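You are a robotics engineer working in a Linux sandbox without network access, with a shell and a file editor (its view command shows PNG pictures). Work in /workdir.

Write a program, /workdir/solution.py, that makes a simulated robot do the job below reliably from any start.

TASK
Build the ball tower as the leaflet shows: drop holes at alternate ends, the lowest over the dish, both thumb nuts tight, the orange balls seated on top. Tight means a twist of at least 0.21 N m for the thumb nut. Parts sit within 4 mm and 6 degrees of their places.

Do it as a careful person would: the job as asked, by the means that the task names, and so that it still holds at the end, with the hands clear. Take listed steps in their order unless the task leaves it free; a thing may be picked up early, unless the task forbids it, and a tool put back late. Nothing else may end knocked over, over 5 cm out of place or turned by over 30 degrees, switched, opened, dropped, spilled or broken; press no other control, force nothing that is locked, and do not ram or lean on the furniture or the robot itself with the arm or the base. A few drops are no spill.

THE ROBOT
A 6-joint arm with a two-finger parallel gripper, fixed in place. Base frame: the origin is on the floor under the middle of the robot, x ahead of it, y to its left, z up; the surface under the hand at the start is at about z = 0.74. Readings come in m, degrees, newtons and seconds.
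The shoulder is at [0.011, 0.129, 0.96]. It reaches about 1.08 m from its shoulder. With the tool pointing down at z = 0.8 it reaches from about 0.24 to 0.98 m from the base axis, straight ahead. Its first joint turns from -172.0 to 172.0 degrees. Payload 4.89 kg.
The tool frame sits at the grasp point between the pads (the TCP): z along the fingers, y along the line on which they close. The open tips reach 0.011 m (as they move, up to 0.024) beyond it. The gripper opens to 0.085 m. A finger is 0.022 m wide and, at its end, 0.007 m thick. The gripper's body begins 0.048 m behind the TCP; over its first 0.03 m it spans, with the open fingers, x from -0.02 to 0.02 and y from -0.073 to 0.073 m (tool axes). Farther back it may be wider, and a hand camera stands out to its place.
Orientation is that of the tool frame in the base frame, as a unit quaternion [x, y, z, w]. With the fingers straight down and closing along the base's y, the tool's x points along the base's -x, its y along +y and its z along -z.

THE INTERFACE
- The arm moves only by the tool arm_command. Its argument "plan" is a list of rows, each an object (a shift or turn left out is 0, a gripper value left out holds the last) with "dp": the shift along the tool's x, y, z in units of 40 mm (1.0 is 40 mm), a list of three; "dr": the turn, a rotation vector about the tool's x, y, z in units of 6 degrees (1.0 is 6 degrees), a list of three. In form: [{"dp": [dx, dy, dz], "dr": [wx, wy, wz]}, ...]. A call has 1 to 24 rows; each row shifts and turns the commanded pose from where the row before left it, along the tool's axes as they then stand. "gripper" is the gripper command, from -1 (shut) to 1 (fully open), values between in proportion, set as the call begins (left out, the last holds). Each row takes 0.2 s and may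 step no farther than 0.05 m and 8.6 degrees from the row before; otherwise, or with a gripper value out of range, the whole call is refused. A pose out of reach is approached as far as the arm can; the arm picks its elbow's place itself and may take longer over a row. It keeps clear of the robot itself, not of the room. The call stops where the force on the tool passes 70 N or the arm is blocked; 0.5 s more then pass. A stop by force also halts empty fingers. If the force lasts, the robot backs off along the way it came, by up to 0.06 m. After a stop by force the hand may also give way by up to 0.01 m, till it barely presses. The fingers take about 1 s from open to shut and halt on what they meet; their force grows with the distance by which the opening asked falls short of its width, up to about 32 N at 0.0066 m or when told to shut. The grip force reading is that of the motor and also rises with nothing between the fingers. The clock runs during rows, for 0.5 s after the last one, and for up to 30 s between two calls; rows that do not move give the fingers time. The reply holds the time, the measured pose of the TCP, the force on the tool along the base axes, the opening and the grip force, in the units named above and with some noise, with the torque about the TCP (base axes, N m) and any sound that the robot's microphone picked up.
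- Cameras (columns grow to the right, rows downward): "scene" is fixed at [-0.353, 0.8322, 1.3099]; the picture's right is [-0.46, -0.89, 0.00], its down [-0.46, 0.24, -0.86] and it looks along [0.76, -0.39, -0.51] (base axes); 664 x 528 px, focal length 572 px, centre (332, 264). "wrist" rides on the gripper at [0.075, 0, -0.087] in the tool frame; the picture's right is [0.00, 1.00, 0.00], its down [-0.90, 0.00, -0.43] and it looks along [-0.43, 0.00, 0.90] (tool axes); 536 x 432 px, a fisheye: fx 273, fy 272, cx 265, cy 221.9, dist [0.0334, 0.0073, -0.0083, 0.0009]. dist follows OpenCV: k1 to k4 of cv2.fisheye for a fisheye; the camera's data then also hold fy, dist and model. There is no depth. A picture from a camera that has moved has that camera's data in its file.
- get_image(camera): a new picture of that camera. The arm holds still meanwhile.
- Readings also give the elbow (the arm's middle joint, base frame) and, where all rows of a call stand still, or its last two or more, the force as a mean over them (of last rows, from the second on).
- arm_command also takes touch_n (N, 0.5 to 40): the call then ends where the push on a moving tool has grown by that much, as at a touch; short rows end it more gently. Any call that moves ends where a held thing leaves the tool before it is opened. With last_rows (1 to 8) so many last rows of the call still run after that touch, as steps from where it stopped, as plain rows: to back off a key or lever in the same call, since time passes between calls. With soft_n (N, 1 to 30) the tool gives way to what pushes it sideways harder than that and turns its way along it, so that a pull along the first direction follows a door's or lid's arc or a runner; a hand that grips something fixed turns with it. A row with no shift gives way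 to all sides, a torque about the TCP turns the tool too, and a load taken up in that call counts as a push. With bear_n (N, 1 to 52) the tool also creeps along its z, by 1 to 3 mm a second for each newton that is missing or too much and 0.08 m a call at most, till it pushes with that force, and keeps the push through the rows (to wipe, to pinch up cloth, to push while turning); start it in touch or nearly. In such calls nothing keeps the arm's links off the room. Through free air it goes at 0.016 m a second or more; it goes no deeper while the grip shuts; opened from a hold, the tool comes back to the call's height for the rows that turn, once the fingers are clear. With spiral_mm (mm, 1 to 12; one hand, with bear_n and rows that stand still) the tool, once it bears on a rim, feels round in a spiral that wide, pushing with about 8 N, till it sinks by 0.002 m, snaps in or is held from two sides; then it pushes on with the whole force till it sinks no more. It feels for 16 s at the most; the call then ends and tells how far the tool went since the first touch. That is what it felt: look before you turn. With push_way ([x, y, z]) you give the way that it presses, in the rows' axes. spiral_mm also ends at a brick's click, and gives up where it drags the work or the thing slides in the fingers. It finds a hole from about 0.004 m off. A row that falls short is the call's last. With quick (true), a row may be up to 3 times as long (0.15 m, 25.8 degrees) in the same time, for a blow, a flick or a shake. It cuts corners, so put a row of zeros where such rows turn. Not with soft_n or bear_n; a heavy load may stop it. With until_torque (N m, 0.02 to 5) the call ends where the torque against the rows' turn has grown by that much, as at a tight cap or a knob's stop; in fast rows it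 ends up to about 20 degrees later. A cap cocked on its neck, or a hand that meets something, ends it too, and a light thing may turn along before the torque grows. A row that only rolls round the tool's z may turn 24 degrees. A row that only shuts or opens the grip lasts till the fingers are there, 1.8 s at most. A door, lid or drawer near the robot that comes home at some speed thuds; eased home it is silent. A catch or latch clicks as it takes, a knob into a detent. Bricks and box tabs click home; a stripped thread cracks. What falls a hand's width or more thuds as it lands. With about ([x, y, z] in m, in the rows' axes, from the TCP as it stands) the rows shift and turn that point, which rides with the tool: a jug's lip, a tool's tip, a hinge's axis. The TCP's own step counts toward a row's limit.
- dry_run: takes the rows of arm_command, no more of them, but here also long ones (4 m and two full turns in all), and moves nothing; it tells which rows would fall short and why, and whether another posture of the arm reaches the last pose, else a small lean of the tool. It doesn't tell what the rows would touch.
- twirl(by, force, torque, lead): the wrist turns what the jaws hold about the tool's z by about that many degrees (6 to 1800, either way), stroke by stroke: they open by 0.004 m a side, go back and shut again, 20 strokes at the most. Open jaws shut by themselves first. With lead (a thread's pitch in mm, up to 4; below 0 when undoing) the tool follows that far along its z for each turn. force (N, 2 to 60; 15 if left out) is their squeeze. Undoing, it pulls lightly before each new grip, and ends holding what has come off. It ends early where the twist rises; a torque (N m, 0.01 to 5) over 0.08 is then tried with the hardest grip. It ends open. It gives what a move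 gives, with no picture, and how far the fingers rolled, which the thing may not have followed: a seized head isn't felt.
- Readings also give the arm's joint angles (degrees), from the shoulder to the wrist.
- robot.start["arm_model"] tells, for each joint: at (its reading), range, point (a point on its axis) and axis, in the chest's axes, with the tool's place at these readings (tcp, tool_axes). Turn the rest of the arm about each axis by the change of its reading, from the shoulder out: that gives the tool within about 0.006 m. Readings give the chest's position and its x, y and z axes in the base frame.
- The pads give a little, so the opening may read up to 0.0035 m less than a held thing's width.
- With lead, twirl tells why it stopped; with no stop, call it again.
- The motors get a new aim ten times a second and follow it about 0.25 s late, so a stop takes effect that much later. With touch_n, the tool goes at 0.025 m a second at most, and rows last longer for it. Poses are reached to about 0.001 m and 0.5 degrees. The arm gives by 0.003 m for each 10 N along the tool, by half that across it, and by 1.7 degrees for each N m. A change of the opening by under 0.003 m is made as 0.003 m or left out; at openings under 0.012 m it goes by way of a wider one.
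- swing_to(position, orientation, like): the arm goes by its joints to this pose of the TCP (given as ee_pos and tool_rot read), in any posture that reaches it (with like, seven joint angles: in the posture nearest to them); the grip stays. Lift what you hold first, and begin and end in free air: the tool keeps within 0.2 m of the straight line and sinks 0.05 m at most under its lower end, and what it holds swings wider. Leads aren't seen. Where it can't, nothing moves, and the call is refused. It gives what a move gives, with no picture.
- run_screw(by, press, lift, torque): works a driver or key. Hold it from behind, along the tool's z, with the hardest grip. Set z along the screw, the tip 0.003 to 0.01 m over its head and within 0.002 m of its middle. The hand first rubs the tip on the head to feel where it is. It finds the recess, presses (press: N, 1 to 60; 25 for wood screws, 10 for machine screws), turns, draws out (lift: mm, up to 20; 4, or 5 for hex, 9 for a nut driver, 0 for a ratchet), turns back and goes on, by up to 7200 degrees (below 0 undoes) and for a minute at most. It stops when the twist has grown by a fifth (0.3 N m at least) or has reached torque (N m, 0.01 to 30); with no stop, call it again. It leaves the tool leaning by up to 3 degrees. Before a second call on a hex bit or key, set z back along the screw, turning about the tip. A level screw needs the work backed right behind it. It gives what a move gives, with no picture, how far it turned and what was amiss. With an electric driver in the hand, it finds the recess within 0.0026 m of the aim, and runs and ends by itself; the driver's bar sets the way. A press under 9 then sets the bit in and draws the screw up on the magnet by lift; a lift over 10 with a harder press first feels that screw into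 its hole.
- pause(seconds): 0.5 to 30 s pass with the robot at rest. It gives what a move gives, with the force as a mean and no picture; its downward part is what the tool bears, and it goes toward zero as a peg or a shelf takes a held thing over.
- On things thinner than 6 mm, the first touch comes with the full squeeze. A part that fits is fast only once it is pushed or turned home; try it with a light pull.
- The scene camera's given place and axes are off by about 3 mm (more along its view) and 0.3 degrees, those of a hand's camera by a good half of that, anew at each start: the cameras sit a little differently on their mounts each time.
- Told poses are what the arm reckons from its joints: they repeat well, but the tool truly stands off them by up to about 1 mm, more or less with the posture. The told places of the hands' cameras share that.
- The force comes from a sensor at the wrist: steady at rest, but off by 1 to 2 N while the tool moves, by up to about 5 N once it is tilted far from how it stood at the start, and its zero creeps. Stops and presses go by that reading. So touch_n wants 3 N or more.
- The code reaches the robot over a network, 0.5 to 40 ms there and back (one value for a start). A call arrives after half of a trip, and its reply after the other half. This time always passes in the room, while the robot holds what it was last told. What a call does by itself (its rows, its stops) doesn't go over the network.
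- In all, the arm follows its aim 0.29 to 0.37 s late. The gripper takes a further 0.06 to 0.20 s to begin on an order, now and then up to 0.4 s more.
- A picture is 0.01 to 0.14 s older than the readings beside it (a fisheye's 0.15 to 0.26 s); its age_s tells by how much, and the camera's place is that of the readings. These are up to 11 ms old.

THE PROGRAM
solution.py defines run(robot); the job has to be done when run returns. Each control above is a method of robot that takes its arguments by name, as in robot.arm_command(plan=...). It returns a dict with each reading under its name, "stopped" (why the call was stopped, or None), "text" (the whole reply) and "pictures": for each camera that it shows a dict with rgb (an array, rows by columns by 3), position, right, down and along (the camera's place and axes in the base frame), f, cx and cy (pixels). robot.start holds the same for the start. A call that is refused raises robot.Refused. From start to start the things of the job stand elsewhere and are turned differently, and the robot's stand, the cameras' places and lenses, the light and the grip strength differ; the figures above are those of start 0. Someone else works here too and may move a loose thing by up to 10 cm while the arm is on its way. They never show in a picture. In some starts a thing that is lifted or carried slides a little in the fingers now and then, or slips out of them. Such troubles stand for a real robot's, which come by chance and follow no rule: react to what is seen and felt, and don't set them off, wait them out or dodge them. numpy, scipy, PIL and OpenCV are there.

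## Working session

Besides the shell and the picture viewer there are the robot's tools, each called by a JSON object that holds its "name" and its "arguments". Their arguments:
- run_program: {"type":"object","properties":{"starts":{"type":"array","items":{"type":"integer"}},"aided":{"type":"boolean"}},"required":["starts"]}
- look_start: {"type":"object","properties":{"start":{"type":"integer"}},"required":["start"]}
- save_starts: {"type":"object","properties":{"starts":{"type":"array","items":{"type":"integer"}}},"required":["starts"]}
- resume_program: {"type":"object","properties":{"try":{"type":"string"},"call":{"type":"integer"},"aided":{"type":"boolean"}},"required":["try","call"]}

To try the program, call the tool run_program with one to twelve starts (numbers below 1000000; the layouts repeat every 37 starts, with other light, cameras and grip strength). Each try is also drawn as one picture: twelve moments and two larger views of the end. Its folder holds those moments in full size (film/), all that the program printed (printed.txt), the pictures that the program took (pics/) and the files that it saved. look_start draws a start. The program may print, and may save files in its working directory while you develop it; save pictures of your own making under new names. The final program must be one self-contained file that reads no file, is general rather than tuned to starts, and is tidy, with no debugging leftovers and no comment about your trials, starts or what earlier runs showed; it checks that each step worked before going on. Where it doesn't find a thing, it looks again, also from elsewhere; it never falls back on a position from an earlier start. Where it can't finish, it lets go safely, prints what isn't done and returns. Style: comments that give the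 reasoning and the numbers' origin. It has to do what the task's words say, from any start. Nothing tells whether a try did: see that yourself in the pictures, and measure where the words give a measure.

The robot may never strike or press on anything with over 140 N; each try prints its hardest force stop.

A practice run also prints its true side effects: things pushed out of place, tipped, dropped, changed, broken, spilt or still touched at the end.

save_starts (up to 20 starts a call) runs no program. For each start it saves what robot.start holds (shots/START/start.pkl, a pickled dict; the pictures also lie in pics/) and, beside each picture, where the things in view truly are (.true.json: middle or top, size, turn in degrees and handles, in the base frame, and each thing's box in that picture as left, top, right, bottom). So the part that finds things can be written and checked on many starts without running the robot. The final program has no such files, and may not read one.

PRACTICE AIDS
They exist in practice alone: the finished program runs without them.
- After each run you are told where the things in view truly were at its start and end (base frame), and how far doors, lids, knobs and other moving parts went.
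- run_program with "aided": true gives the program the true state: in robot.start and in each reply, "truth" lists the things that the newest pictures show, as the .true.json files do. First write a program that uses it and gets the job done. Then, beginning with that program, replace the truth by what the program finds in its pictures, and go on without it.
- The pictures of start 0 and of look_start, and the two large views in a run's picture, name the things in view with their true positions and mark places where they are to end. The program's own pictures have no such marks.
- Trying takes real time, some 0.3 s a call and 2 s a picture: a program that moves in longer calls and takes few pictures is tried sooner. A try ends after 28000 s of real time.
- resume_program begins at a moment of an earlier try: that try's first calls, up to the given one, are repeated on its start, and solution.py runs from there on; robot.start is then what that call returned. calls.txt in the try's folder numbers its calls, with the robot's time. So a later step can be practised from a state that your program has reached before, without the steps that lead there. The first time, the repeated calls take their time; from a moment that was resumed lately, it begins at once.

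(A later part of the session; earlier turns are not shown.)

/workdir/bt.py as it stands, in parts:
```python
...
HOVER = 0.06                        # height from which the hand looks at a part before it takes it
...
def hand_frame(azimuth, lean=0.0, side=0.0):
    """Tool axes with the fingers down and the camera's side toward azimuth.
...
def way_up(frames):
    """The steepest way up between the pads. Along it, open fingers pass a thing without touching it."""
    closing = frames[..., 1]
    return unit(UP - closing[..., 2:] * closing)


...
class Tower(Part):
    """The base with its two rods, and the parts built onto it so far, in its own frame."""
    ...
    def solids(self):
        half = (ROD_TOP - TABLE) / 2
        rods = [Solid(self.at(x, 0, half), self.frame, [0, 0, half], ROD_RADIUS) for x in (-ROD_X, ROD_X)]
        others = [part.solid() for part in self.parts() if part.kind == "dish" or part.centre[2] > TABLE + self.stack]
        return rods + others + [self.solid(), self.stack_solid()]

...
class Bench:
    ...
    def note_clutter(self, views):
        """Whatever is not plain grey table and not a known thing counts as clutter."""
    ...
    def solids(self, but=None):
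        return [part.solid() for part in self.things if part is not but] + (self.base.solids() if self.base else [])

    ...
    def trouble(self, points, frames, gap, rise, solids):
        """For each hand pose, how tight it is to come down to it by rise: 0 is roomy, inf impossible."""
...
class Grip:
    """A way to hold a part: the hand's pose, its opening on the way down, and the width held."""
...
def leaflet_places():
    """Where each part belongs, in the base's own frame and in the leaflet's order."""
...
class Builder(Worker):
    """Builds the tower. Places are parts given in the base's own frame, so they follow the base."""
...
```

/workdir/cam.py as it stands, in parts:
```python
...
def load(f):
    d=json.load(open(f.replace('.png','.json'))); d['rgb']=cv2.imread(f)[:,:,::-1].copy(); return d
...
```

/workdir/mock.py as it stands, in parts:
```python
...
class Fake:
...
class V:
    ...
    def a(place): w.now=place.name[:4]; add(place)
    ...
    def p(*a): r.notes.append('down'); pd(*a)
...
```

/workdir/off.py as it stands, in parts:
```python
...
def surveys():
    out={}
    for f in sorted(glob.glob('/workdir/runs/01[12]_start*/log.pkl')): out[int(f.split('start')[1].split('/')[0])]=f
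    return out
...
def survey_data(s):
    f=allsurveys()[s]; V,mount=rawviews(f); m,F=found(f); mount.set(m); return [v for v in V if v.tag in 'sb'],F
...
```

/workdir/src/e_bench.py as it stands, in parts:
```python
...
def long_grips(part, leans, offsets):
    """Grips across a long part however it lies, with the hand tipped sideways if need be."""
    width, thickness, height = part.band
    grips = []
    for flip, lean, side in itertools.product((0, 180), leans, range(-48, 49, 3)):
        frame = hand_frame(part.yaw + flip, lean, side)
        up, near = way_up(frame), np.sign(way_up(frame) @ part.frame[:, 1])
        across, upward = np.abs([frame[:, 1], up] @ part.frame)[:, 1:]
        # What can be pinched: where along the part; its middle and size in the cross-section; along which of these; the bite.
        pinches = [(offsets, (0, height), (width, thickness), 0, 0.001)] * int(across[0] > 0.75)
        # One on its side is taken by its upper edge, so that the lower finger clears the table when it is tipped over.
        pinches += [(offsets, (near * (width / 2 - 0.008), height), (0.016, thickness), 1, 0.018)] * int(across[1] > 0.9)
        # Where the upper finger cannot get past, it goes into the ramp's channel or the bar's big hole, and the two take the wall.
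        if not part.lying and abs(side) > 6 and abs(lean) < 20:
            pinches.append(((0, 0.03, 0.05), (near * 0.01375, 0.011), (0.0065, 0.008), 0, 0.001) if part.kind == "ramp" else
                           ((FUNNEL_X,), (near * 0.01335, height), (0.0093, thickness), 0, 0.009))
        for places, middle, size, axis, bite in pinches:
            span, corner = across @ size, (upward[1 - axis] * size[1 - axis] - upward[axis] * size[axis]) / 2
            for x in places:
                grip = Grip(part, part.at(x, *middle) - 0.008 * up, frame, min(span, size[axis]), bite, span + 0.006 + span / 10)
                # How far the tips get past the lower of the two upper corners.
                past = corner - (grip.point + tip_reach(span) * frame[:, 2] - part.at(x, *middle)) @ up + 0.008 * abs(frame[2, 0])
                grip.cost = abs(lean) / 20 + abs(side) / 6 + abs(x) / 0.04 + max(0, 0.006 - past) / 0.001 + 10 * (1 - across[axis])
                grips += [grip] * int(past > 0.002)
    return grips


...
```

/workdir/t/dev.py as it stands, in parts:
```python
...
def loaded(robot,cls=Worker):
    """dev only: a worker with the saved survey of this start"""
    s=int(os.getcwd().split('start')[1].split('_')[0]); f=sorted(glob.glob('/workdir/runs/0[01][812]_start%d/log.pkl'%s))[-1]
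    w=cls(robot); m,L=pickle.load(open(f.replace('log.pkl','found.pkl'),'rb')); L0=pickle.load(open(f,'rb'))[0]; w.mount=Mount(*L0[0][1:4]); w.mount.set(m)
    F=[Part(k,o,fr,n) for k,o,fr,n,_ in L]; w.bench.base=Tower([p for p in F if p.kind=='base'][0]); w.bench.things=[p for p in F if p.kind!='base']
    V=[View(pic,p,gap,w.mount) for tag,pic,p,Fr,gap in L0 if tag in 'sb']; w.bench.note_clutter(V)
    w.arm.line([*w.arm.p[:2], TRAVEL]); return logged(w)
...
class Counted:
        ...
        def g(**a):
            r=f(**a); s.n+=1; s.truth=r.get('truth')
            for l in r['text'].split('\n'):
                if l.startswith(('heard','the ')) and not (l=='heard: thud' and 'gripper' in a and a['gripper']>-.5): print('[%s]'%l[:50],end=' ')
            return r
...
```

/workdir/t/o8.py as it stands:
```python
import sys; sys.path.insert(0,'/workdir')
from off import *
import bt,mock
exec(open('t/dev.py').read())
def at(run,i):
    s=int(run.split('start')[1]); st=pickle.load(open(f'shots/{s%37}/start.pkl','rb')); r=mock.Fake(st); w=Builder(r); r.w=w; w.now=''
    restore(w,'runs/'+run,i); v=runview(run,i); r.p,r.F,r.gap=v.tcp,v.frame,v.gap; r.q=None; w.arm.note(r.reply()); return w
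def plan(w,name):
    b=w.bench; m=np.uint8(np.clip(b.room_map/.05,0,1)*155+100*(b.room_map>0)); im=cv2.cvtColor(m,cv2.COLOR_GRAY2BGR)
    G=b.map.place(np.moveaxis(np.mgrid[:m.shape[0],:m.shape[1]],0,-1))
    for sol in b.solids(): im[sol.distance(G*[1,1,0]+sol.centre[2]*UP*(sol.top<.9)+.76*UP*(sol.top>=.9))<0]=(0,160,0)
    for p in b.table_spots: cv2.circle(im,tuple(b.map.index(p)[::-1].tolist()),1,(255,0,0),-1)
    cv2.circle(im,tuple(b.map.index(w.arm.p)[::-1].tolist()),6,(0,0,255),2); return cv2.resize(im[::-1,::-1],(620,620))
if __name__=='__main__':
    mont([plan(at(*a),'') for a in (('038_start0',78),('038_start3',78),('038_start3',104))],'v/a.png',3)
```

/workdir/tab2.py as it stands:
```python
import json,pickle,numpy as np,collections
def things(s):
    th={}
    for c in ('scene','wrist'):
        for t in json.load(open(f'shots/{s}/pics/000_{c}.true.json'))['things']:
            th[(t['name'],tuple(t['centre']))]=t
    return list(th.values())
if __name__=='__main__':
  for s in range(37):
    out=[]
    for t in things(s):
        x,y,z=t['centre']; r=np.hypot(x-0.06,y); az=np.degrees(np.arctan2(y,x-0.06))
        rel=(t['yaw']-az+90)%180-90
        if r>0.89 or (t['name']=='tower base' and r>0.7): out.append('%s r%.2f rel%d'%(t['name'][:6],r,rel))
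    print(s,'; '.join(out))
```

```bash
cd /workdir && cat > /tmp/t3.py <<'EOF'
import sys; sys.path.insert(0,'/workdir')
from off import *
import mock,bt
exec(open('t/o8.py').read().split("if __name__")[0])
s=60
Vs,F=survey_data(s); st=pickle.load(open(f'shots/{s%37}/start.pkl','rb')); r=mock.Fake(st); w=Builder(r); r.w=w
b=w.bench; b.base=Tower([p for p in F if p.kind=='base'][0]); b.things=[p for p in F if p.kind!='base']; b.note_clutter(Vs)
bar=[p for p in F if p.kind=='bar'][0]; b.things=[p for p in b.things if p.kind in('bar','leaflet','board','nut','funnel','ball')]
b.base.built=leaflet_places()[:13]
for side in range(27,56,3):
    out=[]
    for x in (-.11,-.09,-.06,-.03,0,.03,.05,.09,.11):
        G=[]
        for flip,sg,lean in itertools.product((0,180),(1,-1),range(-45,46,15)):
            f=hand_frame(bar.yaw+flip,lean,side*sg); G.append((Grip(bar,bar.at(x,0,.024)-.008*way_up(f),f,.034,.001,.043),lean,x))
        c=b.trouble(np.array([g[0].point for g in G]),np.array([g[0].frame for g in G]),.043,HOVER,b.solids(but=bar))
        out.append([G[i][1] for i in np.flatnonzero(np.isfinite(c))])
    print(side,out)
cv2.imwrite('v/a.png',plan(w,''))
print(bar.origin,bar.yaw,b.base.origin,b.base.yaw)
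EOF
python3 /tmp/t3.py
```

```text
27 [[], [], [], [], [], [], [], [], []]
30 [[], [], [], [], [], [], [], [], []]
33 [[], [], [], [], [], [], [], [], []]
36 [[], [], [0, 0], [], [-15, 15], [], [], [], []]
39 [[15, -15], [], [0, 0], [], [-15, 15], [], [], [], []]
42 [[15, -15], [0, 0], [0, 0], [-15, 15], [-15, 15], [], [-30, 30], [], []]
45 [[15, -15], [0, 0], [0, 0], [-15, 15], [-15, 15], [-30, 30], [-30, 30], [], []]
48 [[0, 15, -15, 0], [0, 0], [-15, 0, 0, 15], [-15, 15], [-15, 15], [-30, 30], [-30, 30], [], [-45, 45]]
51 [[0, 15, -15, 0], [0, 0], [-15, 0, 0, 15], [-15, 0, 0, 15], [-15, 15], [-30, -15, 15, 30], [-30, 30], [], [-45, 45]]
54 [[0, 15, -15, 0], [0, 15, -15, 0], [-15, 0, 0, 15], [-15, 0, 0, 15], [-30, -15, 15, 30], [-30, -15, 15, 30], [-30, 30], [], []]
[0.94 0.51 0.74] 142.18685561838498 [0.64 0.45 0.74] -47.15568695778561
```

View /workdir/v/a.png

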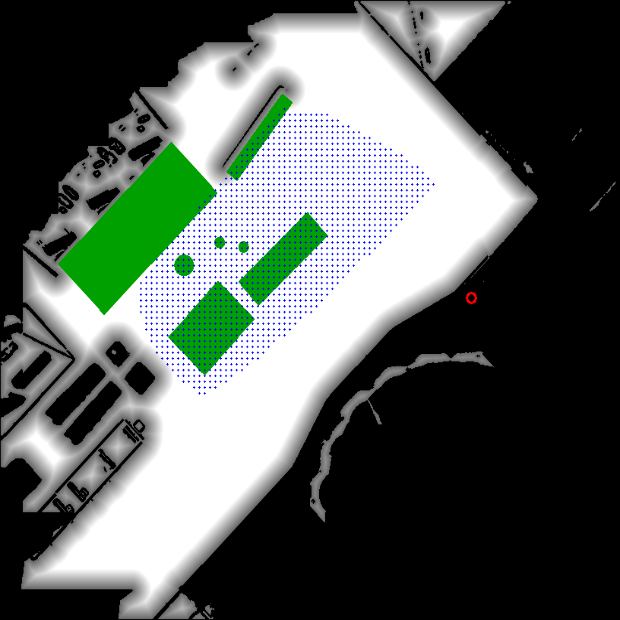

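```bash
cd /workdir && sed -i 's|bite, span + 0.006 + span / 10)|bite, span + 0.006)|' src/e_bench.py && ./build.sh t/survey2.py && timeout 570 python3 mock.py 60 8 41 2>&1 | cut -c1-330; sed -i "s|runs/01\[12\]_start\*/log.pkl|runs/0[14][12]_start*/log.pkl|" off.py; sed -i "s|runs/0\[01\]\[812\]_start|runs/0[014][812]_start|" t/dev.py; grep -n "glob.glob" off.py t/dev.py | cut -c1-200
```

```text
60 L23 ok 1150s cpu17 low 19 mean 179 rest 141 max 244 yell(0,9W) down spac(24,0) bar(0,36) down funn(-48,0)
8 L8 ok 1104s cpu14 low 22 mean 215 rest 132 max 260 spacL(45,0) down bar(13,30W) down nut(-26,0) down
41 L4 ok 1096s cpu11 low 19 mean 251 rest 119 max 202 bar(0,27W) down nut(-45,0) down
off.py:62:    for f in sorted(glob.glob('/workdir/runs/0[14][12]_start*/log.pkl')): out[int(f.split('start')[1].split('/')[0])]=f
off.py:87:    pic,p,F,gap,st=pickle.load(open(sorted(glob.glob(f'/workdir/runs/{run}*/view%03d.pkl'%i),key=len)[0],'rb')); m=st['mount']; pic['rgb']=cv2.imdecode(pic['rgb'],1)
t/dev.py:6:    s=int(os.getcwd().split('start')[1].split('_')[0]); f=sorted(glob.glob('/workdir/runs/0[014][812]_start%d/log.pkl'%s))[-1]
```

{"name": "run_program", "arguments": {"starts": [84,51,54,55,56,62,63,64,65,66,68,69], "aided": true}}

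```text
start 84: the program ran to its end; ended at 54 s after 35 calls; force stops 0; side effects: none; picture: runs/041_start84/film.png
truly, at the start (base frame, m): tower base middle [0.54, 0.406, 0.851], turned -45.0 degrees; catch dish middle [0.38, 0.798, 0.748], turned 21.0 degrees; metal spacer middle [0.277, 0.375, 0.752], turned 129.0 degrees; metal spacer middle [0.273, 0.641, 0.76], turned 1.0 degrees; red tower ramp middle [0.772, 0.173, 0.747], turned -43.0 degrees; metal spacer middle [0.192, 0.493, 0.752], turned 14.0 degrees; metal spacer middle [0.42, 0.362, 0.752], turned -56.0 degrees; yellow tower ramp middle [0.836, 0.231, 0.747], turned -50.0 degrees; metal spacer middle [0.452, 0.685, 0.752], turned 61.0 degrees; metal spacer middle [0.455, 0.537, 0.752], turned -105.0 degrees; green tower ramp middle [0.613, 0.018, 0.747], turned -65.0 degrees; metal spacer middle [0.391, 0.517, 0.76], turned -78.0 degrees; metal spacer middle [0.477, 0.657, 0.752], turned 131.0 degrees; blue tower ramp middle [0.649, 0.489, 0.747], turned -19.0 degrees; top bar middle [0.937, 0.378, 0.754], turned -73.0 degrees; orange ball middle [0.247, 0.716, 0.749], turned -146.0 degrees
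truly, at the end (base frame, m): tower base middle [0.54, 0.406, 0.851], turned -45.0 degrees; catch dish middle [0.38, 0.798, 0.748], turned 21.0 degrees; metal spacer middle [0.277, 0.375, 0.752], turned 129.0 degrees; metal spacer middle [0.273, 0.641, 0.76], turned 1.0 degrees; red tower ramp middle [0.772, 0.173, 0.747], turned -43.0 degrees; metal spacer middle [0.192, 0.493, 0.752], turned 14.0 degrees; metal spacer middle [0.42, 0.362, 0.752], turned -56.0 degrees; yellow tower ramp middle [0.836, 0.231, 0.747], turned -50.0 degrees; metal spacer middle [0.452, 0.685, 0.752], turned 61.0 degrees; metal spacer middle [0.455, 0.537, 0.752], turned -105.0 degrees; green tower ramp middle [0.613, 0.018, 0.747], turned -65.0 degrees; metal spacer middle [0.391, 0.517, 0.76], turned -78.0 degrees; metal spacer middle [0.477, 0.657, 0.752], turned 131.0 degrees; blue tower ramp middle [0.649, 0.489, 0.747], turned -19.0 degrees; top bar middle [0.937, 0.378, 0.754], turned -73.0 degrees; orange ball middle [0.247, 0.716, 0.749], turned -146.0 degrees
17 22 0.83

start 51: the program ran to its end; ended at 59 s after 36 calls; force stops 0; side effects: none; picture: runs/041_start51/film.png
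truly, at the start (base frame, m): tower base middle [0.505, 0.371, 0.851], turned -45.0 degrees; catch dish middle [0.352, 0.752, 0.748], turned 72.0 degrees; metal spacer middle [0.306, 0.551, 0.76], turned 11.0 degrees; metal spacer middle [0.371, 0.643, 0.752], turned 57.0 degrees; red tower ramp middle [0.393, 0.197, 0.747], turned -12.0 degrees; metal spacer middle [0.336, 0.417, 0.752], turned -145.0 degrees; metal spacer middle [0.447, 0.695, 0.752], turned 56.0 degrees; yellow tower ramp middle [0.806, 0.294, 0.747], turned -35.0 degrees; metal spacer middle [0.26, 0.398, 0.752], turned 6.0 degrees; metal spacer middle [0.497, 0.259, 0.752], turned 22.0 degrees; green tower ramp middle [0.688, 0.132, 0.747], turned 171.0 degrees; metal spacer middle [0.297, 0.349, 0.752], turned -88.0 degrees; metal spacer middle [0.285, 0.499, 0.76], turned 125.0 degrees; blue tower ramp middle [0.767, 0.229, 0.747], turned 134.0 degrees; top bar middle [0.844, 0.481, 0.754], turned -66.0 degrees; orange ball middle [0.177, 0.534, 0.749], turned -107.0 degrees
truly, at the end (base frame, m): tower base middle [0.505, 0.371, 0.851], turned -45.0 degrees; catch dish middle [0.352, 0.752, 0.748], turned 72.0 degrees; metal spacer middle [0.306, 0.551, 0.76], turned 11.0 degrees; metal spacer middle [0.371, 0.643, 0.752], turned 57.0 degrees; red tower ramp middle [0.393, 0.197, 0.747], turned -12.0 degrees; metal spacer middle [0.336, 0.417, 0.752], turned -145.0 degrees; metal spacer middle [0.447, 0.695, 0.752], turned 56.0 degrees; yellow tower ramp middle [0.806, 0.294, 0.747], turned -35.0 degrees; metal spacer middle [0.26, 0.398, 0.752], turned 6.0 degrees; metal spacer middle [0.497, 0.259, 0.752], turned 22.0 degrees; green tower ramp middle [0.688, 0.132, 0.747], turned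 171.0 degrees; metal spacer middle [0.297, 0.349, 0.752], turned -88.0 degrees; metal spacer middle [0.285, 0.499, 0.76], turned 125.0 degrees; blue tower ramp middle [0.767, 0.229, 0.747], turned 134.0 degrees; top bar middle [0.844, 0.481, 0.754], turned -66.0 degrees; orange ball middle [0.177, 0.534, 0.749], turned -107.0 degrees
17 20 0.79

start 54: the program ran to its end; ended at 59 s after 36 calls; force stops 0; side effects: none; picture: runs/041_start54/film.png
truly, at the start (base frame, m): tower base middle [0.449, 0.397, 0.851], turned -139.0 degrees; catch dish middle [0.357, 0.706, 0.748], turned 47.0 degrees; metal spacer middle [0.426, 0.652, 0.752], turned -39.0 degrees; metal spacer middle [0.285, 0.672, 0.752], turned 63.0 degrees; red tower ramp middle [0.751, 0.113, 0.747], turned -48.0 degrees; metal spacer middle [0.499, 0.31, 0.752], turned 179.0 degrees; metal spacer middle [0.549, 0.348, 0.752], turned -109.0 degrees; yellow tower ramp middle [0.535, 0.191, 0.747], turned -139.0 degrees; metal spacer middle [0.367, 0.452, 0.76], turned 41.0 degrees; metal spacer middle [0.628, 0.382, 0.752], turned -5.0 degrees; green tower ramp middle [0.641, 0.029, 0.747], turned 119.0 degrees; metal spacer middle [0.54, 0.561, 0.752], turned 110.0 degrees; metal spacer middle [0.399, 0.498, 0.76], turned 162.0 degrees; blue tower ramp middle [0.768, 0.24, 0.747], turned 134.0 degrees; top bar middle [0.921, 0.253, 0.754], turned -19.0 degrees; orange ball middle [0.177, 0.53, 0.749], turned 128.0 degrees
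truly, at the end (base frame, m): tower base middle [0.449, 0.397, 0.851], turned -139.0 degrees; catch dish middle [0.357, 0.706, 0.748], turned 47.0 degrees; metal spacer middle [0.426, 0.652, 0.752], turned -39.0 degrees; metal spacer middle [0.285, 0.672, 0.752], turned 63.0 degrees; red tower ramp middle [0.751, 0.113, 0.747], turned -48.0 degrees; metal spacer middle [0.499, 0.31, 0.752], turned 179.0 degrees; metal spacer middle [0.549, 0.348, 0.752], turned -109.0 degrees; yellow tower ramp middle [0.535, 0.191, 0.747], turned -139.0 degrees; metal spacer middle [0.367, 0.452, 0.76], turned 41.0 degrees; metal spacer middle [0.628, 0.382, 0.752], turned -5.0 degrees; green tower ramp middle [0.641, 0.029, 0.747], turned 119.0 degrees; metal spacer middle [0.54, 0.561, 0.752], turned 110.0 degrees; metal spacer middle [0.399, 0.498, 0.76], turned 162.0 degrees; blue tower ramp middle [0.768, 0.24, 0.747], turned 134.0 degrees; top bar middle [0.921, 0.253, 0.754], turned -19.0 degrees; orange ball middle [0.177, 0.53, 0.749], turned 128.0 degrees
17 22 0.83

start 55: the program ran to its end; ended at 55 s after 36 calls; force stops 0; side effects: none; picture: runs/041_start55/film.png
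truly, at the start (base frame, m): tower base middle [0.373, 0.299, 0.851], turned 49.0 degrees; catch dish middle [0.305, 0.758, 0.748], turned -49.0 degrees; metal spacer middle [0.385, 0.643, 0.752], turned 166.0 degrees; metal spacer middle [0.298, 0.389, 0.752], turned -51.0 degrees; red tower ramp middle [0.654, 0.203, 0.747], turned -45.0 degrees; metal spacer middle [0.169, 0.535, 0.752], turned 83.0 degrees; metal spacer middle [0.212, 0.72, 0.752], turned 85.0 degrees; yellow tower ramp middle [0.931, 0.258, 0.747], turned -124.0 degrees; metal spacer middle [0.45, 0.461, 0.752], turned -163.0 degrees; metal spacer middle [0.414, 0.544, 0.752], turned 140.0 degrees; green tower ramp middle [0.488, 0.088, 0.747], turned -78.0 degrees; metal spacer middle [0.338, 0.442, 0.752], turned -63.0 degrees; metal spacer middle [0.298, 0.879, 0.752], turned 138.0 degrees; blue tower ramp middle [0.59, 0.428, 0.747], turned 138.0 degrees; top bar middle [0.884, 0.386, 0.754], turned 19.0 degrees; orange ball middle [0.215, 0.608, 0.755], turned 135.0 degrees
truly, at the end (base frame, m): tower base middle [0.373, 0.299, 0.851], turned 49.0 degrees; catch dish middle [0.305, 0.758, 0.748], turned -49.0 degrees; metal spacer middle [0.385, 0.643, 0.752], turned 166.0 degrees; metal spacer middle [0.298, 0.389, 0.752], turned -51.0 degrees; red tower ramp middle [0.654, 0.203, 0.747], turned -45.0 degrees; metal spacer middle [0.169, 0.535, 0.752], turned 83.0 degrees; metal spacer middle [0.212, 0.72, 0.752], turned 85.0 degrees; yellow tower ramp middle [0.931, 0.258, 0.747], turned -124.0 degrees; metal spacer middle [0.45, 0.461, 0.752], turned -163.0 degrees; metal spacer middle [0.414, 0.544, 0.752], turned 140.0 degrees; green tower ramp middle [0.488, 0.088, 0.747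], turned -78.0 degrees; metal spacer middle [0.338, 0.442, 0.752], turned -63.0 degrees; metal spacer middle [0.298, 0.879, 0.752], turned 138.0 degrees; blue tower ramp middle [0.59, 0.428, 0.747], turned 138.0 degrees; top bar middle [0.884, 0.386, 0.754], turned 19.0 degrees; orange ball middle [0.215, 0.608, 0.755], turned 135.0 degrees
17 22 0.73

start 56: the program ran to its end; ended at 58 s after 35 calls; force stops 0; side effects: none; picture: runs/041_start56/film.png
truly, at the start (base frame, m): tower base middle [0.479, 0.278, 0.851], turned -117.0 degrees; catch dish middle [0.419, 0.639, 0.748], turned 44.0 degrees; metal spacer middle [0.371, 0.352, 0.752], turned -173.0 degrees; metal spacer middle [0.478, 0.497, 0.752], turned 162.0 degrees; red tower ramp middle [0.717, 0.186, 0.747], turned -44.0 degrees; metal spacer middle [0.218, 0.363, 0.752], turned -130.0 degrees; metal spacer middle [0.341, 0.403, 0.752], turned -13.0 degrees; yellow tower ramp middle [0.843, 0.242, 0.747], turned -45.0 degrees; metal spacer middle [0.295, 0.277, 0.752], turned -2.0 degrees; metal spacer middle [0.194, 0.694, 0.752], turned -150.0 degrees; green tower ramp middle [0.608, 0.076, 0.747], turned 141.0 degrees; metal spacer middle [0.441, 0.479, 0.752], turned 126.0 degrees; metal spacer middle [0.44, 0.391, 0.752], turned -111.0 degrees; blue tower ramp middle [0.786, 0.198, 0.747], turned 133.0 degrees; top bar middle [0.854, 0.364, 0.754], turned 136.0 degrees; orange ball middle [0.107, 0.487, 0.749], turned 24.0 degrees
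truly, at the end (base frame, m): tower base middle [0.479, 0.278, 0.851], turned -117.0 degrees; catch dish middle [0.419, 0.639, 0.748], turned 44.0 degrees; metal spacer middle [0.371, 0.352, 0.752], turned -173.0 degrees; metal spacer middle [0.478, 0.497, 0.752], turned 162.0 degrees; red tower ramp middle [0.717, 0.186, 0.747], turned -44.0 degrees; metal spacer middle [0.218, 0.363, 0.752], turned -130.0 degrees; metal spacer middle [0.341, 0.403, 0.752], turned -13.0 degrees; yellow tower ramp middle [0.843, 0.242, 0.747], turned -45.0 degrees; metal spacer middle [0.295, 0.277, 0.752], turned -2.0 degrees; metal spacer middle [0.194, 0.694, 0.752], turned -150.0 degrees; green tower ramp middle [0.608, 0.076, 0.747], turned 141.0 degrees; metal spacer middle [0.441, 0.479, 0.752], turned 126.0 degrees; metal spacer middle [0.44, 0.391, 0.752], turned -111.0 degrees; blue tower ramp middle [0.786, 0.198, 0.747], turned 133.0 degrees; top bar middle [0.854, 0.364, 0.754], turned 136.0 degrees; orange ball middle [0.107, 0.487, 0.749], turned 24.0 degrees
17 21 0.79

start 62: the program ran to its end; ended at 58 s after 35 calls; force stops 0; side effects: none; picture: runs/041_start62/film.png
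truly, at the start (base frame, m): tower base middle [0.576, 0.441, 0.851], turned -45.0 degrees; catch dish middle [0.451, 0.801, 0.748], turned -39.0 degrees; metal spacer middle [0.554, 0.65, 0.752], turned -100.0 degrees; metal spacer middle [0.438, 0.898, 0.752], turned 109.0 degrees; red tower ramp middle [0.777, 0.248, 0.747], turned -32.0 degrees; metal spacer middle [0.399, 0.432, 0.752], turned 13.0 degrees; metal spacer middle [0.624, 0.539, 0.752], turned -172.0 degrees; yellow tower ramp middle [0.835, 0.396, 0.747], turned -40.0 degrees; metal spacer middle [0.43, 0.352, 0.752], turned 26.0 degrees; metal spacer middle [0.459, 0.393, 0.752], turned -51.0 degrees; green tower ramp middle [0.599, 0.204, 0.747], turned 163.0 degrees; metal spacer middle [0.663, 0.474, 0.752], turned 78.0 degrees; metal spacer middle [0.209, 0.687, 0.752], turned 125.0 degrees; blue tower ramp middle [0.844, 0.295, 0.747], turned 137.0 degrees; top bar middle [0.91, 0.526, 0.754], turned -177.0 degrees; orange ball middle [0.336, 0.659, 0.755], turned 130.0 degrees
truly, at the end (base frame, m): tower base middle [0.576, 0.441, 0.851], turned -45.0 degrees; catch dish middle [0.451, 0.801, 0.748], turned -39.0 degrees; metal spacer middle [0.554, 0.65, 0.752], turned -100.0 degrees; metal spacer middle [0.438, 0.898, 0.752], turned 109.0 degrees; red tower ramp middle [0.777, 0.248, 0.747], turned -32.0 degrees; metal spacer middle [0.399, 0.432, 0.752], turned 13.0 degrees; metal spacer middle [0.624, 0.539, 0.752], turned -172.0 degrees; yellow tower ramp middle [0.835, 0.396, 0.747], turned -40.0 degrees; metal spacer middle [0.43, 0.352, 0.752], turned 26.0 degrees; metal spacer middle [0.459, 0.393, 0.752], turned -51.0 degrees; green tower ramp middle [0.599, 0.204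, 0.747], turned 163.0 degrees; metal spacer middle [0.663, 0.474, 0.752], turned 78.0 degrees; metal spacer middle [0.209, 0.687, 0.752], turned 125.0 degrees; blue tower ramp middle [0.844, 0.295, 0.747], turned 137.0 degrees; top bar middle [0.91, 0.526, 0.754], turned -177.0 degrees; orange ball middle [0.336, 0.659, 0.755], turned 130.0 degrees
17 21 0.74

start 63: the program ran to its end; ended at 53 s after 35 calls; force stops 0; side effects: none; picture: runs/041_start63/film.png
truly, at the start (base frame, m): tower base middle [0.571, 0.303, 0.851], turned -123.0 degrees; catch dish middle [0.478, 0.749, 0.748], turned 139.0 degrees; metal spacer middle [0.39, 0.693, 0.752], turned 90.0 degrees; metal spacer middle [0.574, 0.532, 0.748], turned -134.0 degrees; red tower ramp middle [0.809, 0.205, 0.747], turned -36.0 degrees; metal spacer middle [0.707, 0.437, 0.752], turned -82.0 degrees; metal spacer middle [0.671, 0.582, 0.752], turned 8.0 degrees; yellow tower ramp middle [0.983, 0.357, 0.747], turned -72.0 degrees; metal spacer middle [0.263, 0.574, 0.752], turned 138.0 degrees; metal spacer middle [0.664, 0.476, 0.752], turned -162.0 degrees; green tower ramp middle [0.728, 0.13, 0.747], turned -30.0 degrees; metal spacer middle [0.512, 0.384, 0.752], turned 114.0 degrees; metal spacer middle [0.793, 0.469, 0.752], turned 7.0 degrees; blue tower ramp middle [0.938, 0.231, 0.747], turned 137.0 degrees; top bar middle [0.833, 0.437, 0.754], turned -137.0 degrees; orange ball middle [0.371, 0.463, 0.749], turned 59.0 degrees
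truly, at the end (base frame, m): tower base middle [0.571, 0.303, 0.851], turned -123.0 degrees; catch dish middle [0.478, 0.749, 0.748], turned 139.0 degrees; metal spacer middle [0.39, 0.693, 0.752], turned 90.0 degrees; metal spacer middle [0.574, 0.532, 0.748], turned -134.0 degrees; red tower ramp middle [0.809, 0.205, 0.747], turned -36.0 degrees; metal spacer middle [0.707, 0.437, 0.752], turned -82.0 degrees; metal spacer middle [0.671, 0.582, 0.752], turned 8.0 degrees; yellow tower ramp middle [0.983, 0.357, 0.747], turned -72.0 degrees; metal spacer middle [0.263, 0.574, 0.752], turned 138.0 degrees; metal spacer middle [0.664, 0.476, 0.752], turned -162.0 degrees; green tower ramp middle [0.728, 0.13, 0.747], turned -30.0 degrees; metal spacer middle [0.512, 0.384, 0.752], turned 114.0 degrees; metal spacer middle [0.793, 0.469, 0.752], turned 7.0 degrees; blue tower ramp middle [0.938, 0.231, 0.747], turned 137.0 degrees; top bar middle [0.833, 0.437, 0.754], turned -137.0 degrees; orange ball middle [0.371, 0.463, 0.749], turned 59.0 degrees
17 22 0.76

start 64: the program ran to its end; ended at 59 s after 35 calls; force stops 0; side effects: none; picture: runs/041_start64/film.png
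truly, at the start (base frame, m): tower base middle [0.696, 0.166, 0.851], turned -40.0 degrees; catch dish middle [0.488, 0.776, 0.748], turned -43.0 degrees; metal spacer middle [0.47, 0.541, 0.76], turned 14.0 degrees; metal spacer middle [0.431, 0.756, 0.752], turned -51.0 degrees; red tower ramp middle [0.886, 0.229, 0.747], turned -49.0 degrees; metal spacer middle [0.504, 0.275, 0.752], turned 115.0 degrees; metal spacer middle [0.55, 0.313, 0.752], turned 87.0 degrees; yellow tower ramp middle [1.032, 0.293, 0.747], turned -45.0 degrees; metal spacer middle [0.548, 0.765, 0.752], turned 130.0 degrees; metal spacer middle [0.656, 0.446, 0.752], turned 154.0 degrees; green tower ramp middle [0.845, 0.178, 0.747], turned 134.0 degrees; metal spacer middle [0.783, 0.539, 0.752], turned 22.0 degrees; metal spacer middle [0.629, 0.501, 0.752], turned -119.0 degrees; blue tower ramp middle [0.967, 0.253, 0.747], turned 140.0 degrees; top bar middle [0.972, 0.472, 0.754], turned -33.0 degrees; orange ball middle [0.287, 0.625, 0.749], turned 121.0 degrees
truly, at the end (base frame, m): tower base middle [0.696, 0.166, 0.851], turned -40.0 degrees; catch dish middle [0.488, 0.776, 0.748], turned -43.0 degrees; metal spacer middle [0.47, 0.541, 0.76], turned 14.0 degrees; metal spacer middle [0.431, 0.756, 0.752], turned -51.0 degrees; red tower ramp middle [0.886, 0.229, 0.747], turned -49.0 degrees; metal spacer middle [0.504, 0.275, 0.752], turned 115.0 degrees; metal spacer middle [0.55, 0.313, 0.752], turned 87.0 degrees; yellow tower ramp middle [1.032, 0.293, 0.747], turned -45.0 degrees; metal spacer middle [0.548, 0.765, 0.752], turned 130.0 degrees; metal spacer middle [0.656, 0.446, 0.752], turned 154.0 degrees; green tower ramp middle [0.845, 0.178, 0.747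], turned 134.0 degrees; metal spacer middle [0.783, 0.539, 0.752], turned 22.0 degrees; metal spacer middle [0.629, 0.501, 0.752], turned -119.0 degrees; blue tower ramp middle [0.967, 0.253, 0.747], turned 140.0 degrees; top bar middle [0.972, 0.472, 0.754], turned -33.0 degrees; orange ball middle [0.287, 0.625, 0.749], turned 121.0 degrees
17 22 0.7

start 65: the program ran to its end; ended at 56 s after 35 calls; force stops 0; side effects: none; picture: runs/041_start65/film.png
truly, at the start (base frame, m): tower base middle [0.446, 0.215, 0.851], turned -112.0 degrees; catch dish middle [0.355, 0.712, 0.748], turned -53.0 degrees; metal spacer middle [0.3, 0.685, 0.752], turned 141.0 degrees; metal spacer middle [0.357, 0.457, 0.76], turned -28.0 degrees; red tower ramp middle [0.686, 0.055, 0.747], turned -58.0 degrees; metal spacer middle [0.226, 0.562, 0.748], turned -104.0 degrees; metal spacer middle [0.638, 0.41, 0.752], turned 144.0 degrees; yellow tower ramp middle [0.964, 0.35, 0.747], turned 113.0 degrees; metal spacer middle [0.187, 0.616, 0.752], turned -111.0 degrees; metal spacer middle [0.603, 0.46, 0.752], turned 122.0 degrees; green tower ramp middle [0.865, 0.256, 0.747], turned -56.0 degrees; metal spacer middle [0.381, 0.654, 0.752], turned 12.0 degrees; metal spacer middle [0.533, 0.488, 0.752], turned -161.0 degrees; blue tower ramp middle [0.772, 0.11, 0.747], turned 130.0 degrees; top bar middle [0.82, 0.459, 0.754], turned 40.0 degrees; orange ball middle [0.345, 0.378, 0.749], turned 164.0 degrees
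truly, at the end (base frame, m): tower base middle [0.446, 0.215, 0.851], turned -112.0 degrees; catch dish middle [0.355, 0.712, 0.748], turned -53.0 degrees; metal spacer middle [0.3, 0.685, 0.752], turned 141.0 degrees; metal spacer middle [0.357, 0.457, 0.76], turned -28.0 degrees; red tower ramp middle [0.686, 0.055, 0.747], turned -58.0 degrees; metal spacer middle [0.226, 0.562, 0.748], turned -104.0 degrees; metal spacer middle [0.638, 0.41, 0.752], turned 144.0 degrees; yellow tower ramp middle [0.964, 0.35, 0.747], turned 113.0 degrees; metal spacer middle [0.187, 0.616, 0.752], turned -111.0 degrees; metal spacer middle [0.603, 0.46, 0.752], turned 122.0 degrees; green tower ramp middle [0.865, 0.256, 0.747], turned -56.0 degrees; metal spacer middle [0.381, 0.654, 0.752], turned 12.0 degrees; metal spacer middle [0.533, 0.488, 0.752], turned -161.0 degrees; blue tower ramp middle [0.772, 0.11, 0.747], turned 130.0 degrees; top bar middle [0.82, 0.459, 0.754], turned 40.0 degrees; orange ball middle [0.345, 0.378, 0.749], turned 164.0 degrees
17 22 0.79

start 66: the program ran to its end; ended at 55 s after 35 calls; force stops 0; side effects: none; picture: runs/041_start66/film.png
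truly, at the start (base frame, m): tower base middle [0.499, 0.266, 0.851], turned -118.0 degrees; catch dish middle [0.376, 0.708, 0.748], turned -65.0 degrees; metal spacer middle [0.256, 0.348, 0.752], turned 133.0 degrees; metal spacer middle [0.41, 0.383, 0.752], turned 99.0 degrees; red tower ramp middle [0.763, 0.158, 0.747], turned -46.0 degrees; metal spacer middle [0.274, 0.522, 0.76], turned 169.0 degrees; metal spacer middle [0.512, 0.449, 0.752], turned -36.0 degrees; yellow tower ramp middle [0.864, 0.21, 0.747], turned -45.0 degrees; metal spacer middle [0.618, 0.47, 0.752], turned 60.0 degrees; metal spacer middle [0.533, 0.607, 0.752], turned 75.0 degrees; green tower ramp middle [0.562, 0.051, 0.747], turned -95.0 degrees; metal spacer middle [0.62, 0.402, 0.752], turned -9.0 degrees; metal spacer middle [0.406, 0.614, 0.752], turned -44.0 degrees; blue tower ramp middle [0.802, 0.194, 0.747], turned 134.0 degrees; top bar middle [0.802, 0.414, 0.754], turned 61.0 degrees; orange ball middle [0.306, 0.676, 0.749], turned -55.0 degrees
truly, at the end (base frame, m): tower base middle [0.499, 0.266, 0.851], turned -118.0 degrees; catch dish middle [0.376, 0.708, 0.748], turned -65.0 degrees; metal spacer middle [0.256, 0.348, 0.752], turned 133.0 degrees; metal spacer middle [0.41, 0.383, 0.752], turned 99.0 degrees; red tower ramp middle [0.763, 0.158, 0.747], turned -46.0 degrees; metal spacer middle [0.274, 0.522, 0.76], turned 169.0 degrees; metal spacer middle [0.512, 0.449, 0.752], turned -36.0 degrees; yellow tower ramp middle [0.864, 0.21, 0.747], turned -45.0 degrees; metal spacer middle [0.618, 0.47, 0.752], turned 60.0 degrees; metal spacer middle [0.533, 0.607, 0.752], turned 75.0 degrees; green tower ramp middle [0.562, 0.051, 0.747], turned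 -95.0 degrees; metal spacer middle [0.62, 0.402, 0.752], turned -9.0 degrees; metal spacer middle [0.406, 0.614, 0.752], turned -44.0 degrees; blue tower ramp middle [0.802, 0.194, 0.747], turned 134.0 degrees; top bar middle [0.802, 0.414, 0.754], turned 61.0 degrees; orange ball middle [0.306, 0.676, 0.749], turned -55.0 degrees
17 22 0.87

start 68: the program ran to its end; ended at 52 s after 35 calls; force stops 0; side effects: none; picture: runs/041_start68/film.png
truly, at the start (base frame, m): tower base middle [0.458, 0.31, 0.851], turned -132.0 degrees; catch dish middle [0.458, 0.724, 0.748], turned -105.0 degrees; metal spacer middle [0.455, 0.588, 0.76], turned -81.0 degrees; metal spacer middle [0.633, 0.382, 0.752], turned 143.0 degrees; red tower ramp middle [0.807, 0.092, 0.747], turned 129.0 degrees; metal spacer middle [0.506, 0.633, 0.752], turned 99.0 degrees; metal spacer middle [0.597, 0.262, 0.752], turned -156.0 degrees; yellow tower ramp middle [0.94, 0.215, 0.747], turned -47.0 degrees; metal spacer middle [0.387, 0.407, 0.752], turned -61.0 degrees; metal spacer middle [0.673, 0.312, 0.752], turned -126.0 degrees; green tower ramp middle [0.565, 0.094, 0.747], turned -51.0 degrees; metal spacer middle [0.453, 0.455, 0.76], turned -163.0 degrees; metal spacer middle [0.267, 0.534, 0.752], turned -100.0 degrees; blue tower ramp middle [0.867, 0.169, 0.747], turned 124.0 degrees; top bar middle [0.94, 0.45, 0.754], turned 78.0 degrees; orange ball middle [0.308, 0.485, 0.749], turned -3.0 degrees
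truly, at the end (base frame, m): tower base middle [0.458, 0.31, 0.851], turned -132.0 degrees; catch dish middle [0.458, 0.724, 0.748], turned -105.0 degrees; metal spacer middle [0.455, 0.588, 0.76], turned -81.0 degrees; metal spacer middle [0.633, 0.382, 0.752], turned 143.0 degrees; red tower ramp middle [0.807, 0.092, 0.747], turned 129.0 degrees; metal spacer middle [0.506, 0.633, 0.752], turned 99.0 degrees; metal spacer middle [0.597, 0.262, 0.752], turned -156.0 degrees; yellow tower ramp middle [0.94, 0.215, 0.747], turned -47.0 degrees; metal spacer middle [0.387, 0.407, 0.752], turned -61.0 degrees; metal spacer middle [0.673, 0.312, 0.752], turned -126.0 degrees; green tower ramp middle [0.565, 0.094, 0.747], turned -51.0 degrees; metal spacer middle [0.453, 0.455, 0.76], turned -163.0 degrees; metal spacer middle [0.267, 0.534, 0.752], turned -100.0 degrees; blue tower ramp middle [0.867, 0.169, 0.747], turned 124.0 degrees; top bar middle [0.94, 0.45, 0.754], turned 78.0 degrees; orange ball middle [0.308, 0.485, 0.749], turned -3.0 degrees
17 22 0.82

start 69: the program ran to its end; ended at 51 s after 33 calls; force stops 0; side effects: none; picture: runs/041_start69/film.png
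truly, at the start (base frame, m): tower base middle [0.468, 0.367, 0.851], turned -61.0 degrees; catch dish middle [0.452, 0.786, 0.748], turned -128.0 degrees; metal spacer middle [0.602, 0.553, 0.752], turned 38.0 degrees; metal spacer middle [0.634, 0.606, 0.752], turned -4.0 degrees; red tower ramp middle [0.786, 0.261, 0.747], turned -48.0 degrees; metal spacer middle [0.208, 0.761, 0.752], turned 174.0 degrees; metal spacer middle [0.677, 0.367, 0.752], turned 96.0 degrees; yellow tower ramp middle [0.836, 0.387, 0.747], turned -48.0 degrees; metal spacer middle [0.535, 0.752, 0.752], turned -111.0 degrees; metal spacer middle [0.284, 0.493, 0.752], turned 36.0 degrees; green tower ramp middle [0.607, 0.115, 0.747], turned 67.0 degrees; metal spacer middle [0.399, 0.853, 0.752], turned -141.0 degrees; metal spacer middle [0.607, 0.662, 0.752], turned 178.0 degrees; blue tower ramp middle [0.863, 0.273, 0.747], turned 135.0 degrees; top bar middle [0.897, 0.534, 0.754], turned -72.0 degrees; orange ball middle [0.284, 0.586, 0.749], turned -57.0 degrees
truly, at the end (base frame, m): tower base middle [0.468, 0.367, 0.851], turned -61.0 degrees; catch dish middle [0.452, 0.786, 0.748], turned -128.0 degrees; metal spacer middle [0.602, 0.553, 0.752], turned 38.0 degrees; metal spacer middle [0.634, 0.606, 0.752], turned -4.0 degrees; red tower ramp middle [0.786, 0.261, 0.747], turned -48.0 degrees; metal spacer middle [0.208, 0.761, 0.752], turned 174.0 degrees; metal spacer middle [0.677, 0.367, 0.752], turned 96.0 degrees; yellow tower ramp middle [0.836, 0.387, 0.747], turned -48.0 degrees; metal spacer middle [0.535, 0.752, 0.752], turned -111.0 degrees; metal spacer middle [0.284, 0.493, 0.752], turned 36.0 degrees; green tower ramp middle [0.607, 0.115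, 0.747], turned 67.0 degrees; metal spacer middle [0.399, 0.853, 0.752], turned -141.0 degrees; metal spacer middle [0.607, 0.662, 0.752], turned 178.0 degrees; blue tower ramp middle [0.863, 0.273, 0.747], turned 135.0 degrees; top bar middle [0.897, 0.534, 0.754], turned -72.0 degrees; orange ball middle [0.284, 0.586, 0.749], turned -57.0 degrees
16 21 0.86
```

{"name": "run_program", "arguments": {"starts": [70,71,72,73], "aided": true}}

```text
start 70: the program ran to its end; ended at 57 s after 36 calls; force stops 0; side effects: none; picture: runs/042_start70/film.png
truly, at the start (base frame, m): tower base middle [0.46, 0.377, 0.851], turned -135.0 degrees; catch dish middle [0.337, 0.874, 0.748], turned -92.0 degrees; metal spacer middle [0.462, 0.575, 0.752], turned 84.0 degrees; metal spacer middle [0.489, 0.517, 0.752], turned 176.0 degrees; red tower ramp middle [0.688, 0.314, 0.747], turned -46.0 degrees; metal spacer middle [0.64, 0.613, 0.752], turned -76.0 degrees; metal spacer middle [0.475, 0.637, 0.752], turned -69.0 degrees; yellow tower ramp middle [0.812, 0.416, 0.747], turned -46.0 degrees; metal spacer middle [0.284, 0.563, 0.752], turned -95.0 degrees; metal spacer middle [0.373, 0.816, 0.752], turned -64.0 degrees; green tower ramp middle [0.644, 0.164, 0.747], turned -15.0 degrees; metal spacer middle [0.405, 0.848, 0.752], turned -10.0 degrees; metal spacer middle [0.289, 0.489, 0.752], turned -82.0 degrees; blue tower ramp middle [0.783, 0.355, 0.747], turned 135.0 degrees; top bar middle [0.945, 0.466, 0.754], turned -18.0 degrees; orange ball middle [0.212, 0.821, 0.749], turned 103.0 degrees
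truly, at the end (base frame, m): tower base middle [0.46, 0.377, 0.851], turned -135.0 degrees; catch dish middle [0.337, 0.874, 0.748], turned -92.0 degrees; metal spacer middle [0.462, 0.575, 0.752], turned 84.0 degrees; metal spacer middle [0.489, 0.517, 0.752], turned 176.0 degrees; red tower ramp middle [0.688, 0.314, 0.747], turned -46.0 degrees; metal spacer middle [0.64, 0.613, 0.752], turned -76.0 degrees; metal spacer middle [0.475, 0.637, 0.752], turned -69.0 degrees; yellow tower ramp middle [0.812, 0.416, 0.747], turned -46.0 degrees; metal spacer middle [0.284, 0.563, 0.752], turned -95.0 degrees; metal spacer middle [0.373, 0.816, 0.752], turned -64.0 degrees; green tower ramp middle [0.644, 0.164, 0.747], turned -15.0 degrees; metal spacer middle [0.405, 0.848, 0.752], turned -10.0 degrees; metal spacer middle [0.289, 0.489, 0.752], turned -82.0 degrees; blue tower ramp middle [0.783, 0.355, 0.747], turned 135.0 degrees; top bar middle [0.945, 0.466, 0.754], turned -18.0 degrees; orange ball middle [0.212, 0.821, 0.749], turned 103.0 degrees
17 21 0.82

start 71: the program ran to its end; ended at 55 s after 35 calls; force stops 0; side effects: none; picture: runs/042_start71/film.png
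truly, at the start (base frame, m): tower base middle [0.59, 0.429, 0.851], turned -41.0 degrees; catch dish middle [0.445, 0.835, 0.748], turned -170.0 degrees; metal spacer middle [0.458, 0.521, 0.752], turned -172.0 degrees; metal spacer middle [0.412, 0.369, 0.752], turned 118.0 degrees; red tower ramp middle [0.798, 0.231, 0.747], turned -49.0 degrees; metal spacer middle [0.391, 0.433, 0.752], turned 166.0 degrees; metal spacer middle [0.605, 0.298, 0.752], turned 52.0 degrees; yellow tower ramp middle [0.848, 0.392, 0.747], turned -43.0 degrees; metal spacer middle [0.237, 0.739, 0.752], turned 142.0 degrees; metal spacer middle [0.484, 0.374, 0.752], turned 152.0 degrees; green tower ramp middle [0.659, 0.131, 0.747], turned -47.0 degrees; metal spacer middle [0.387, 0.602, 0.76], turned 155.0 degrees; metal spacer middle [0.352, 0.784, 0.752], turned 46.0 degrees; blue tower ramp middle [1.014, 0.458, 0.747], turned -63.0 degrees; top bar middle [0.995, 0.339, 0.754], turned 138.0 degrees; orange ball middle [0.261, 0.62, 0.749], turned -30.0 degrees
truly, at the end (base frame, m): tower base middle [0.59, 0.429, 0.851], turned -41.0 degrees; catch dish middle [0.445, 0.835, 0.748], turned -170.0 degrees; metal spacer middle [0.458, 0.521, 0.752], turned -172.0 degrees; metal spacer middle [0.412, 0.369, 0.752], turned 118.0 degrees; red tower ramp middle [0.798, 0.231, 0.747], turned -49.0 degrees; metal spacer middle [0.391, 0.433, 0.752], turned 166.0 degrees; metal spacer middle [0.605, 0.298, 0.752], turned 52.0 degrees; yellow tower ramp middle [0.848, 0.392, 0.747], turned -43.0 degrees; metal spacer middle [0.237, 0.739, 0.752], turned 142.0 degrees; metal spacer middle [0.484, 0.374, 0.752], turned 152.0 degrees; green tower ramp middle [0.659, 0.131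, 0.747], turned -47.0 degrees; metal spacer middle [0.387, 0.602, 0.76], turned 155.0 degrees; metal spacer middle [0.352, 0.784, 0.752], turned 46.0 degrees; blue tower ramp middle [1.014, 0.458, 0.747], turned -63.0 degrees; top bar middle [0.995, 0.339, 0.754], turned 138.0 degrees; orange ball middle [0.261, 0.62, 0.749], turned -30.0 degrees
17 21 0.78

start 72: the program ran to its end; ended at 57 s after 36 calls; force stops 0; side effects: none; picture: runs/042_start72/film.png
truly, at the start (base frame, m): tower base middle [0.462, 0.399, 0.851], turned -43.0 degrees; catch dish middle [0.393, 0.679, 0.748], turned -30.0 degrees; metal spacer middle [0.352, 0.371, 0.752], turned -45.0 degrees; metal spacer middle [0.136, 0.658, 0.752], turned -107.0 degrees; red tower ramp middle [0.485, 0.113, 0.747], turned -36.0 degrees; metal spacer middle [0.568, 0.523, 0.752], turned -42.0 degrees; metal spacer middle [0.237, 0.499, 0.752], turned -72.0 degrees; yellow tower ramp middle [0.684, 0.349, 0.747], turned -36.0 degrees; metal spacer middle [0.437, 0.539, 0.752], turned -33.0 degrees; metal spacer middle [0.302, 0.761, 0.752], turned -15.0 degrees; green tower ramp middle [0.66, 0.148, 0.747], turned 114.0 degrees; metal spacer middle [0.043, 0.498, 0.752], turned -83.0 degrees; metal spacer middle [0.287, 0.544, 0.76], turned 34.0 degrees; blue tower ramp middle [0.89, 0.398, 0.747], turned -58.0 degrees; top bar middle [0.794, 0.384, 0.754], turned -47.0 degrees; orange ball middle [0.136, 0.725, 0.749], turned -148.0 degrees
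truly, at the end (base frame, m): tower base middle [0.462, 0.399, 0.851], turned -43.0 degrees; catch dish middle [0.393, 0.679, 0.748], turned -30.0 degrees; metal spacer middle [0.352, 0.371, 0.752], turned -45.0 degrees; metal spacer middle [0.136, 0.658, 0.752], turned -107.0 degrees; red tower ramp middle [0.485, 0.113, 0.747], turned -36.0 degrees; metal spacer middle [0.568, 0.523, 0.752], turned -42.0 degrees; metal spacer middle [0.237, 0.499, 0.752], turned -72.0 degrees; yellow tower ramp middle [0.684, 0.349, 0.747], turned -36.0 degrees; metal spacer middle [0.437, 0.539, 0.752], turned -33.0 degrees; metal spacer middle [0.302, 0.761, 0.752], turned -15.0 degrees; green tower ramp middle [0.66, 0.148, 0.747], turned 114.0 degrees; metal spacer middle [0.043, 0.498, 0.752], turned -83.0 degrees; metal spacer middle [0.287, 0.544, 0.76], turned 34.0 degrees; blue tower ramp middle [0.89, 0.398, 0.747], turned -58.0 degrees; top bar middle [0.794, 0.384, 0.754], turned -47.0 degrees; orange ball middle [0.136, 0.725, 0.749], turned -148.0 degrees
17 21 0.87

start 73: the program ran to its end; ended at 57 s after 36 calls; force stops 0; side effects: none; picture: runs/042_start73/film.png
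truly, at the start (base frame, m): tower base middle [0.586, 0.388, 0.851], turned 41.0 degrees; catch dish middle [0.391, 0.751, 0.748], turned 107.0 degrees; metal spacer middle [0.377, 0.348, 0.752], turned 128.0 degrees; metal spacer middle [0.22, 0.654, 0.752], turned -43.0 degrees; red tower ramp middle [0.799, 0.179, 0.747], turned -43.0 degrees; metal spacer middle [0.326, 0.709, 0.752], turned -74.0 degrees; metal spacer middle [0.736, 0.414, 0.752], turned -144.0 degrees; yellow tower ramp middle [0.883, 0.275, 0.747], turned -46.0 degrees; metal spacer middle [0.414, 0.539, 0.76], turned 138.0 degrees; metal spacer middle [0.425, 0.403, 0.752], turned -71.0 degrees; green tower ramp middle [0.672, 0.069, 0.747], turned 57.0 degrees; metal spacer middle [0.518, 0.488, 0.752], turned -86.0 degrees; metal spacer middle [0.272, 0.436, 0.752], turned -142.0 degrees; blue tower ramp middle [0.831, 0.241, 0.747], turned 139.0 degrees; top bar middle [1.022, 0.356, 0.754], turned 57.0 degrees; orange ball middle [0.23, 0.606, 0.749], turned 159.0 degrees
truly, at the end (base frame, m): tower base middle [0.586, 0.388, 0.851], turned 41.0 degrees; catch dish middle [0.391, 0.751, 0.748], turned 107.0 degrees; metal spacer middle [0.377, 0.348, 0.752], turned 128.0 degrees; metal spacer middle [0.22, 0.654, 0.752], turned -43.0 degrees; red tower ramp middle [0.799, 0.179, 0.747], turned -43.0 degrees; metal spacer middle [0.326, 0.709, 0.752], turned -74.0 degrees; metal spacer middle [0.736, 0.414, 0.752], turned -144.0 degrees; yellow tower ramp middle [0.883, 0.275, 0.747], turned -46.0 degrees; metal spacer middle [0.414, 0.539, 0.76], turned 138.0 degrees; metal spacer middle [0.425, 0.403, 0.752], turned -71.0 degrees; green tower ramp middle [0.672, 0.069,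 0.747], turned 57.0 degrees; metal spacer middle [0.518, 0.488, 0.752], turned -86.0 degrees; metal spacer middle [0.272, 0.436, 0.752], turned -142.0 degrees; blue tower ramp middle [0.831, 0.241, 0.747], turned 139.0 degrees; top bar middle [1.022, 0.356, 0.754], turned 57.0 degrees; orange ball middle [0.23, 0.606, 0.749], turned 159.0 degrees
17 22 0.85
```

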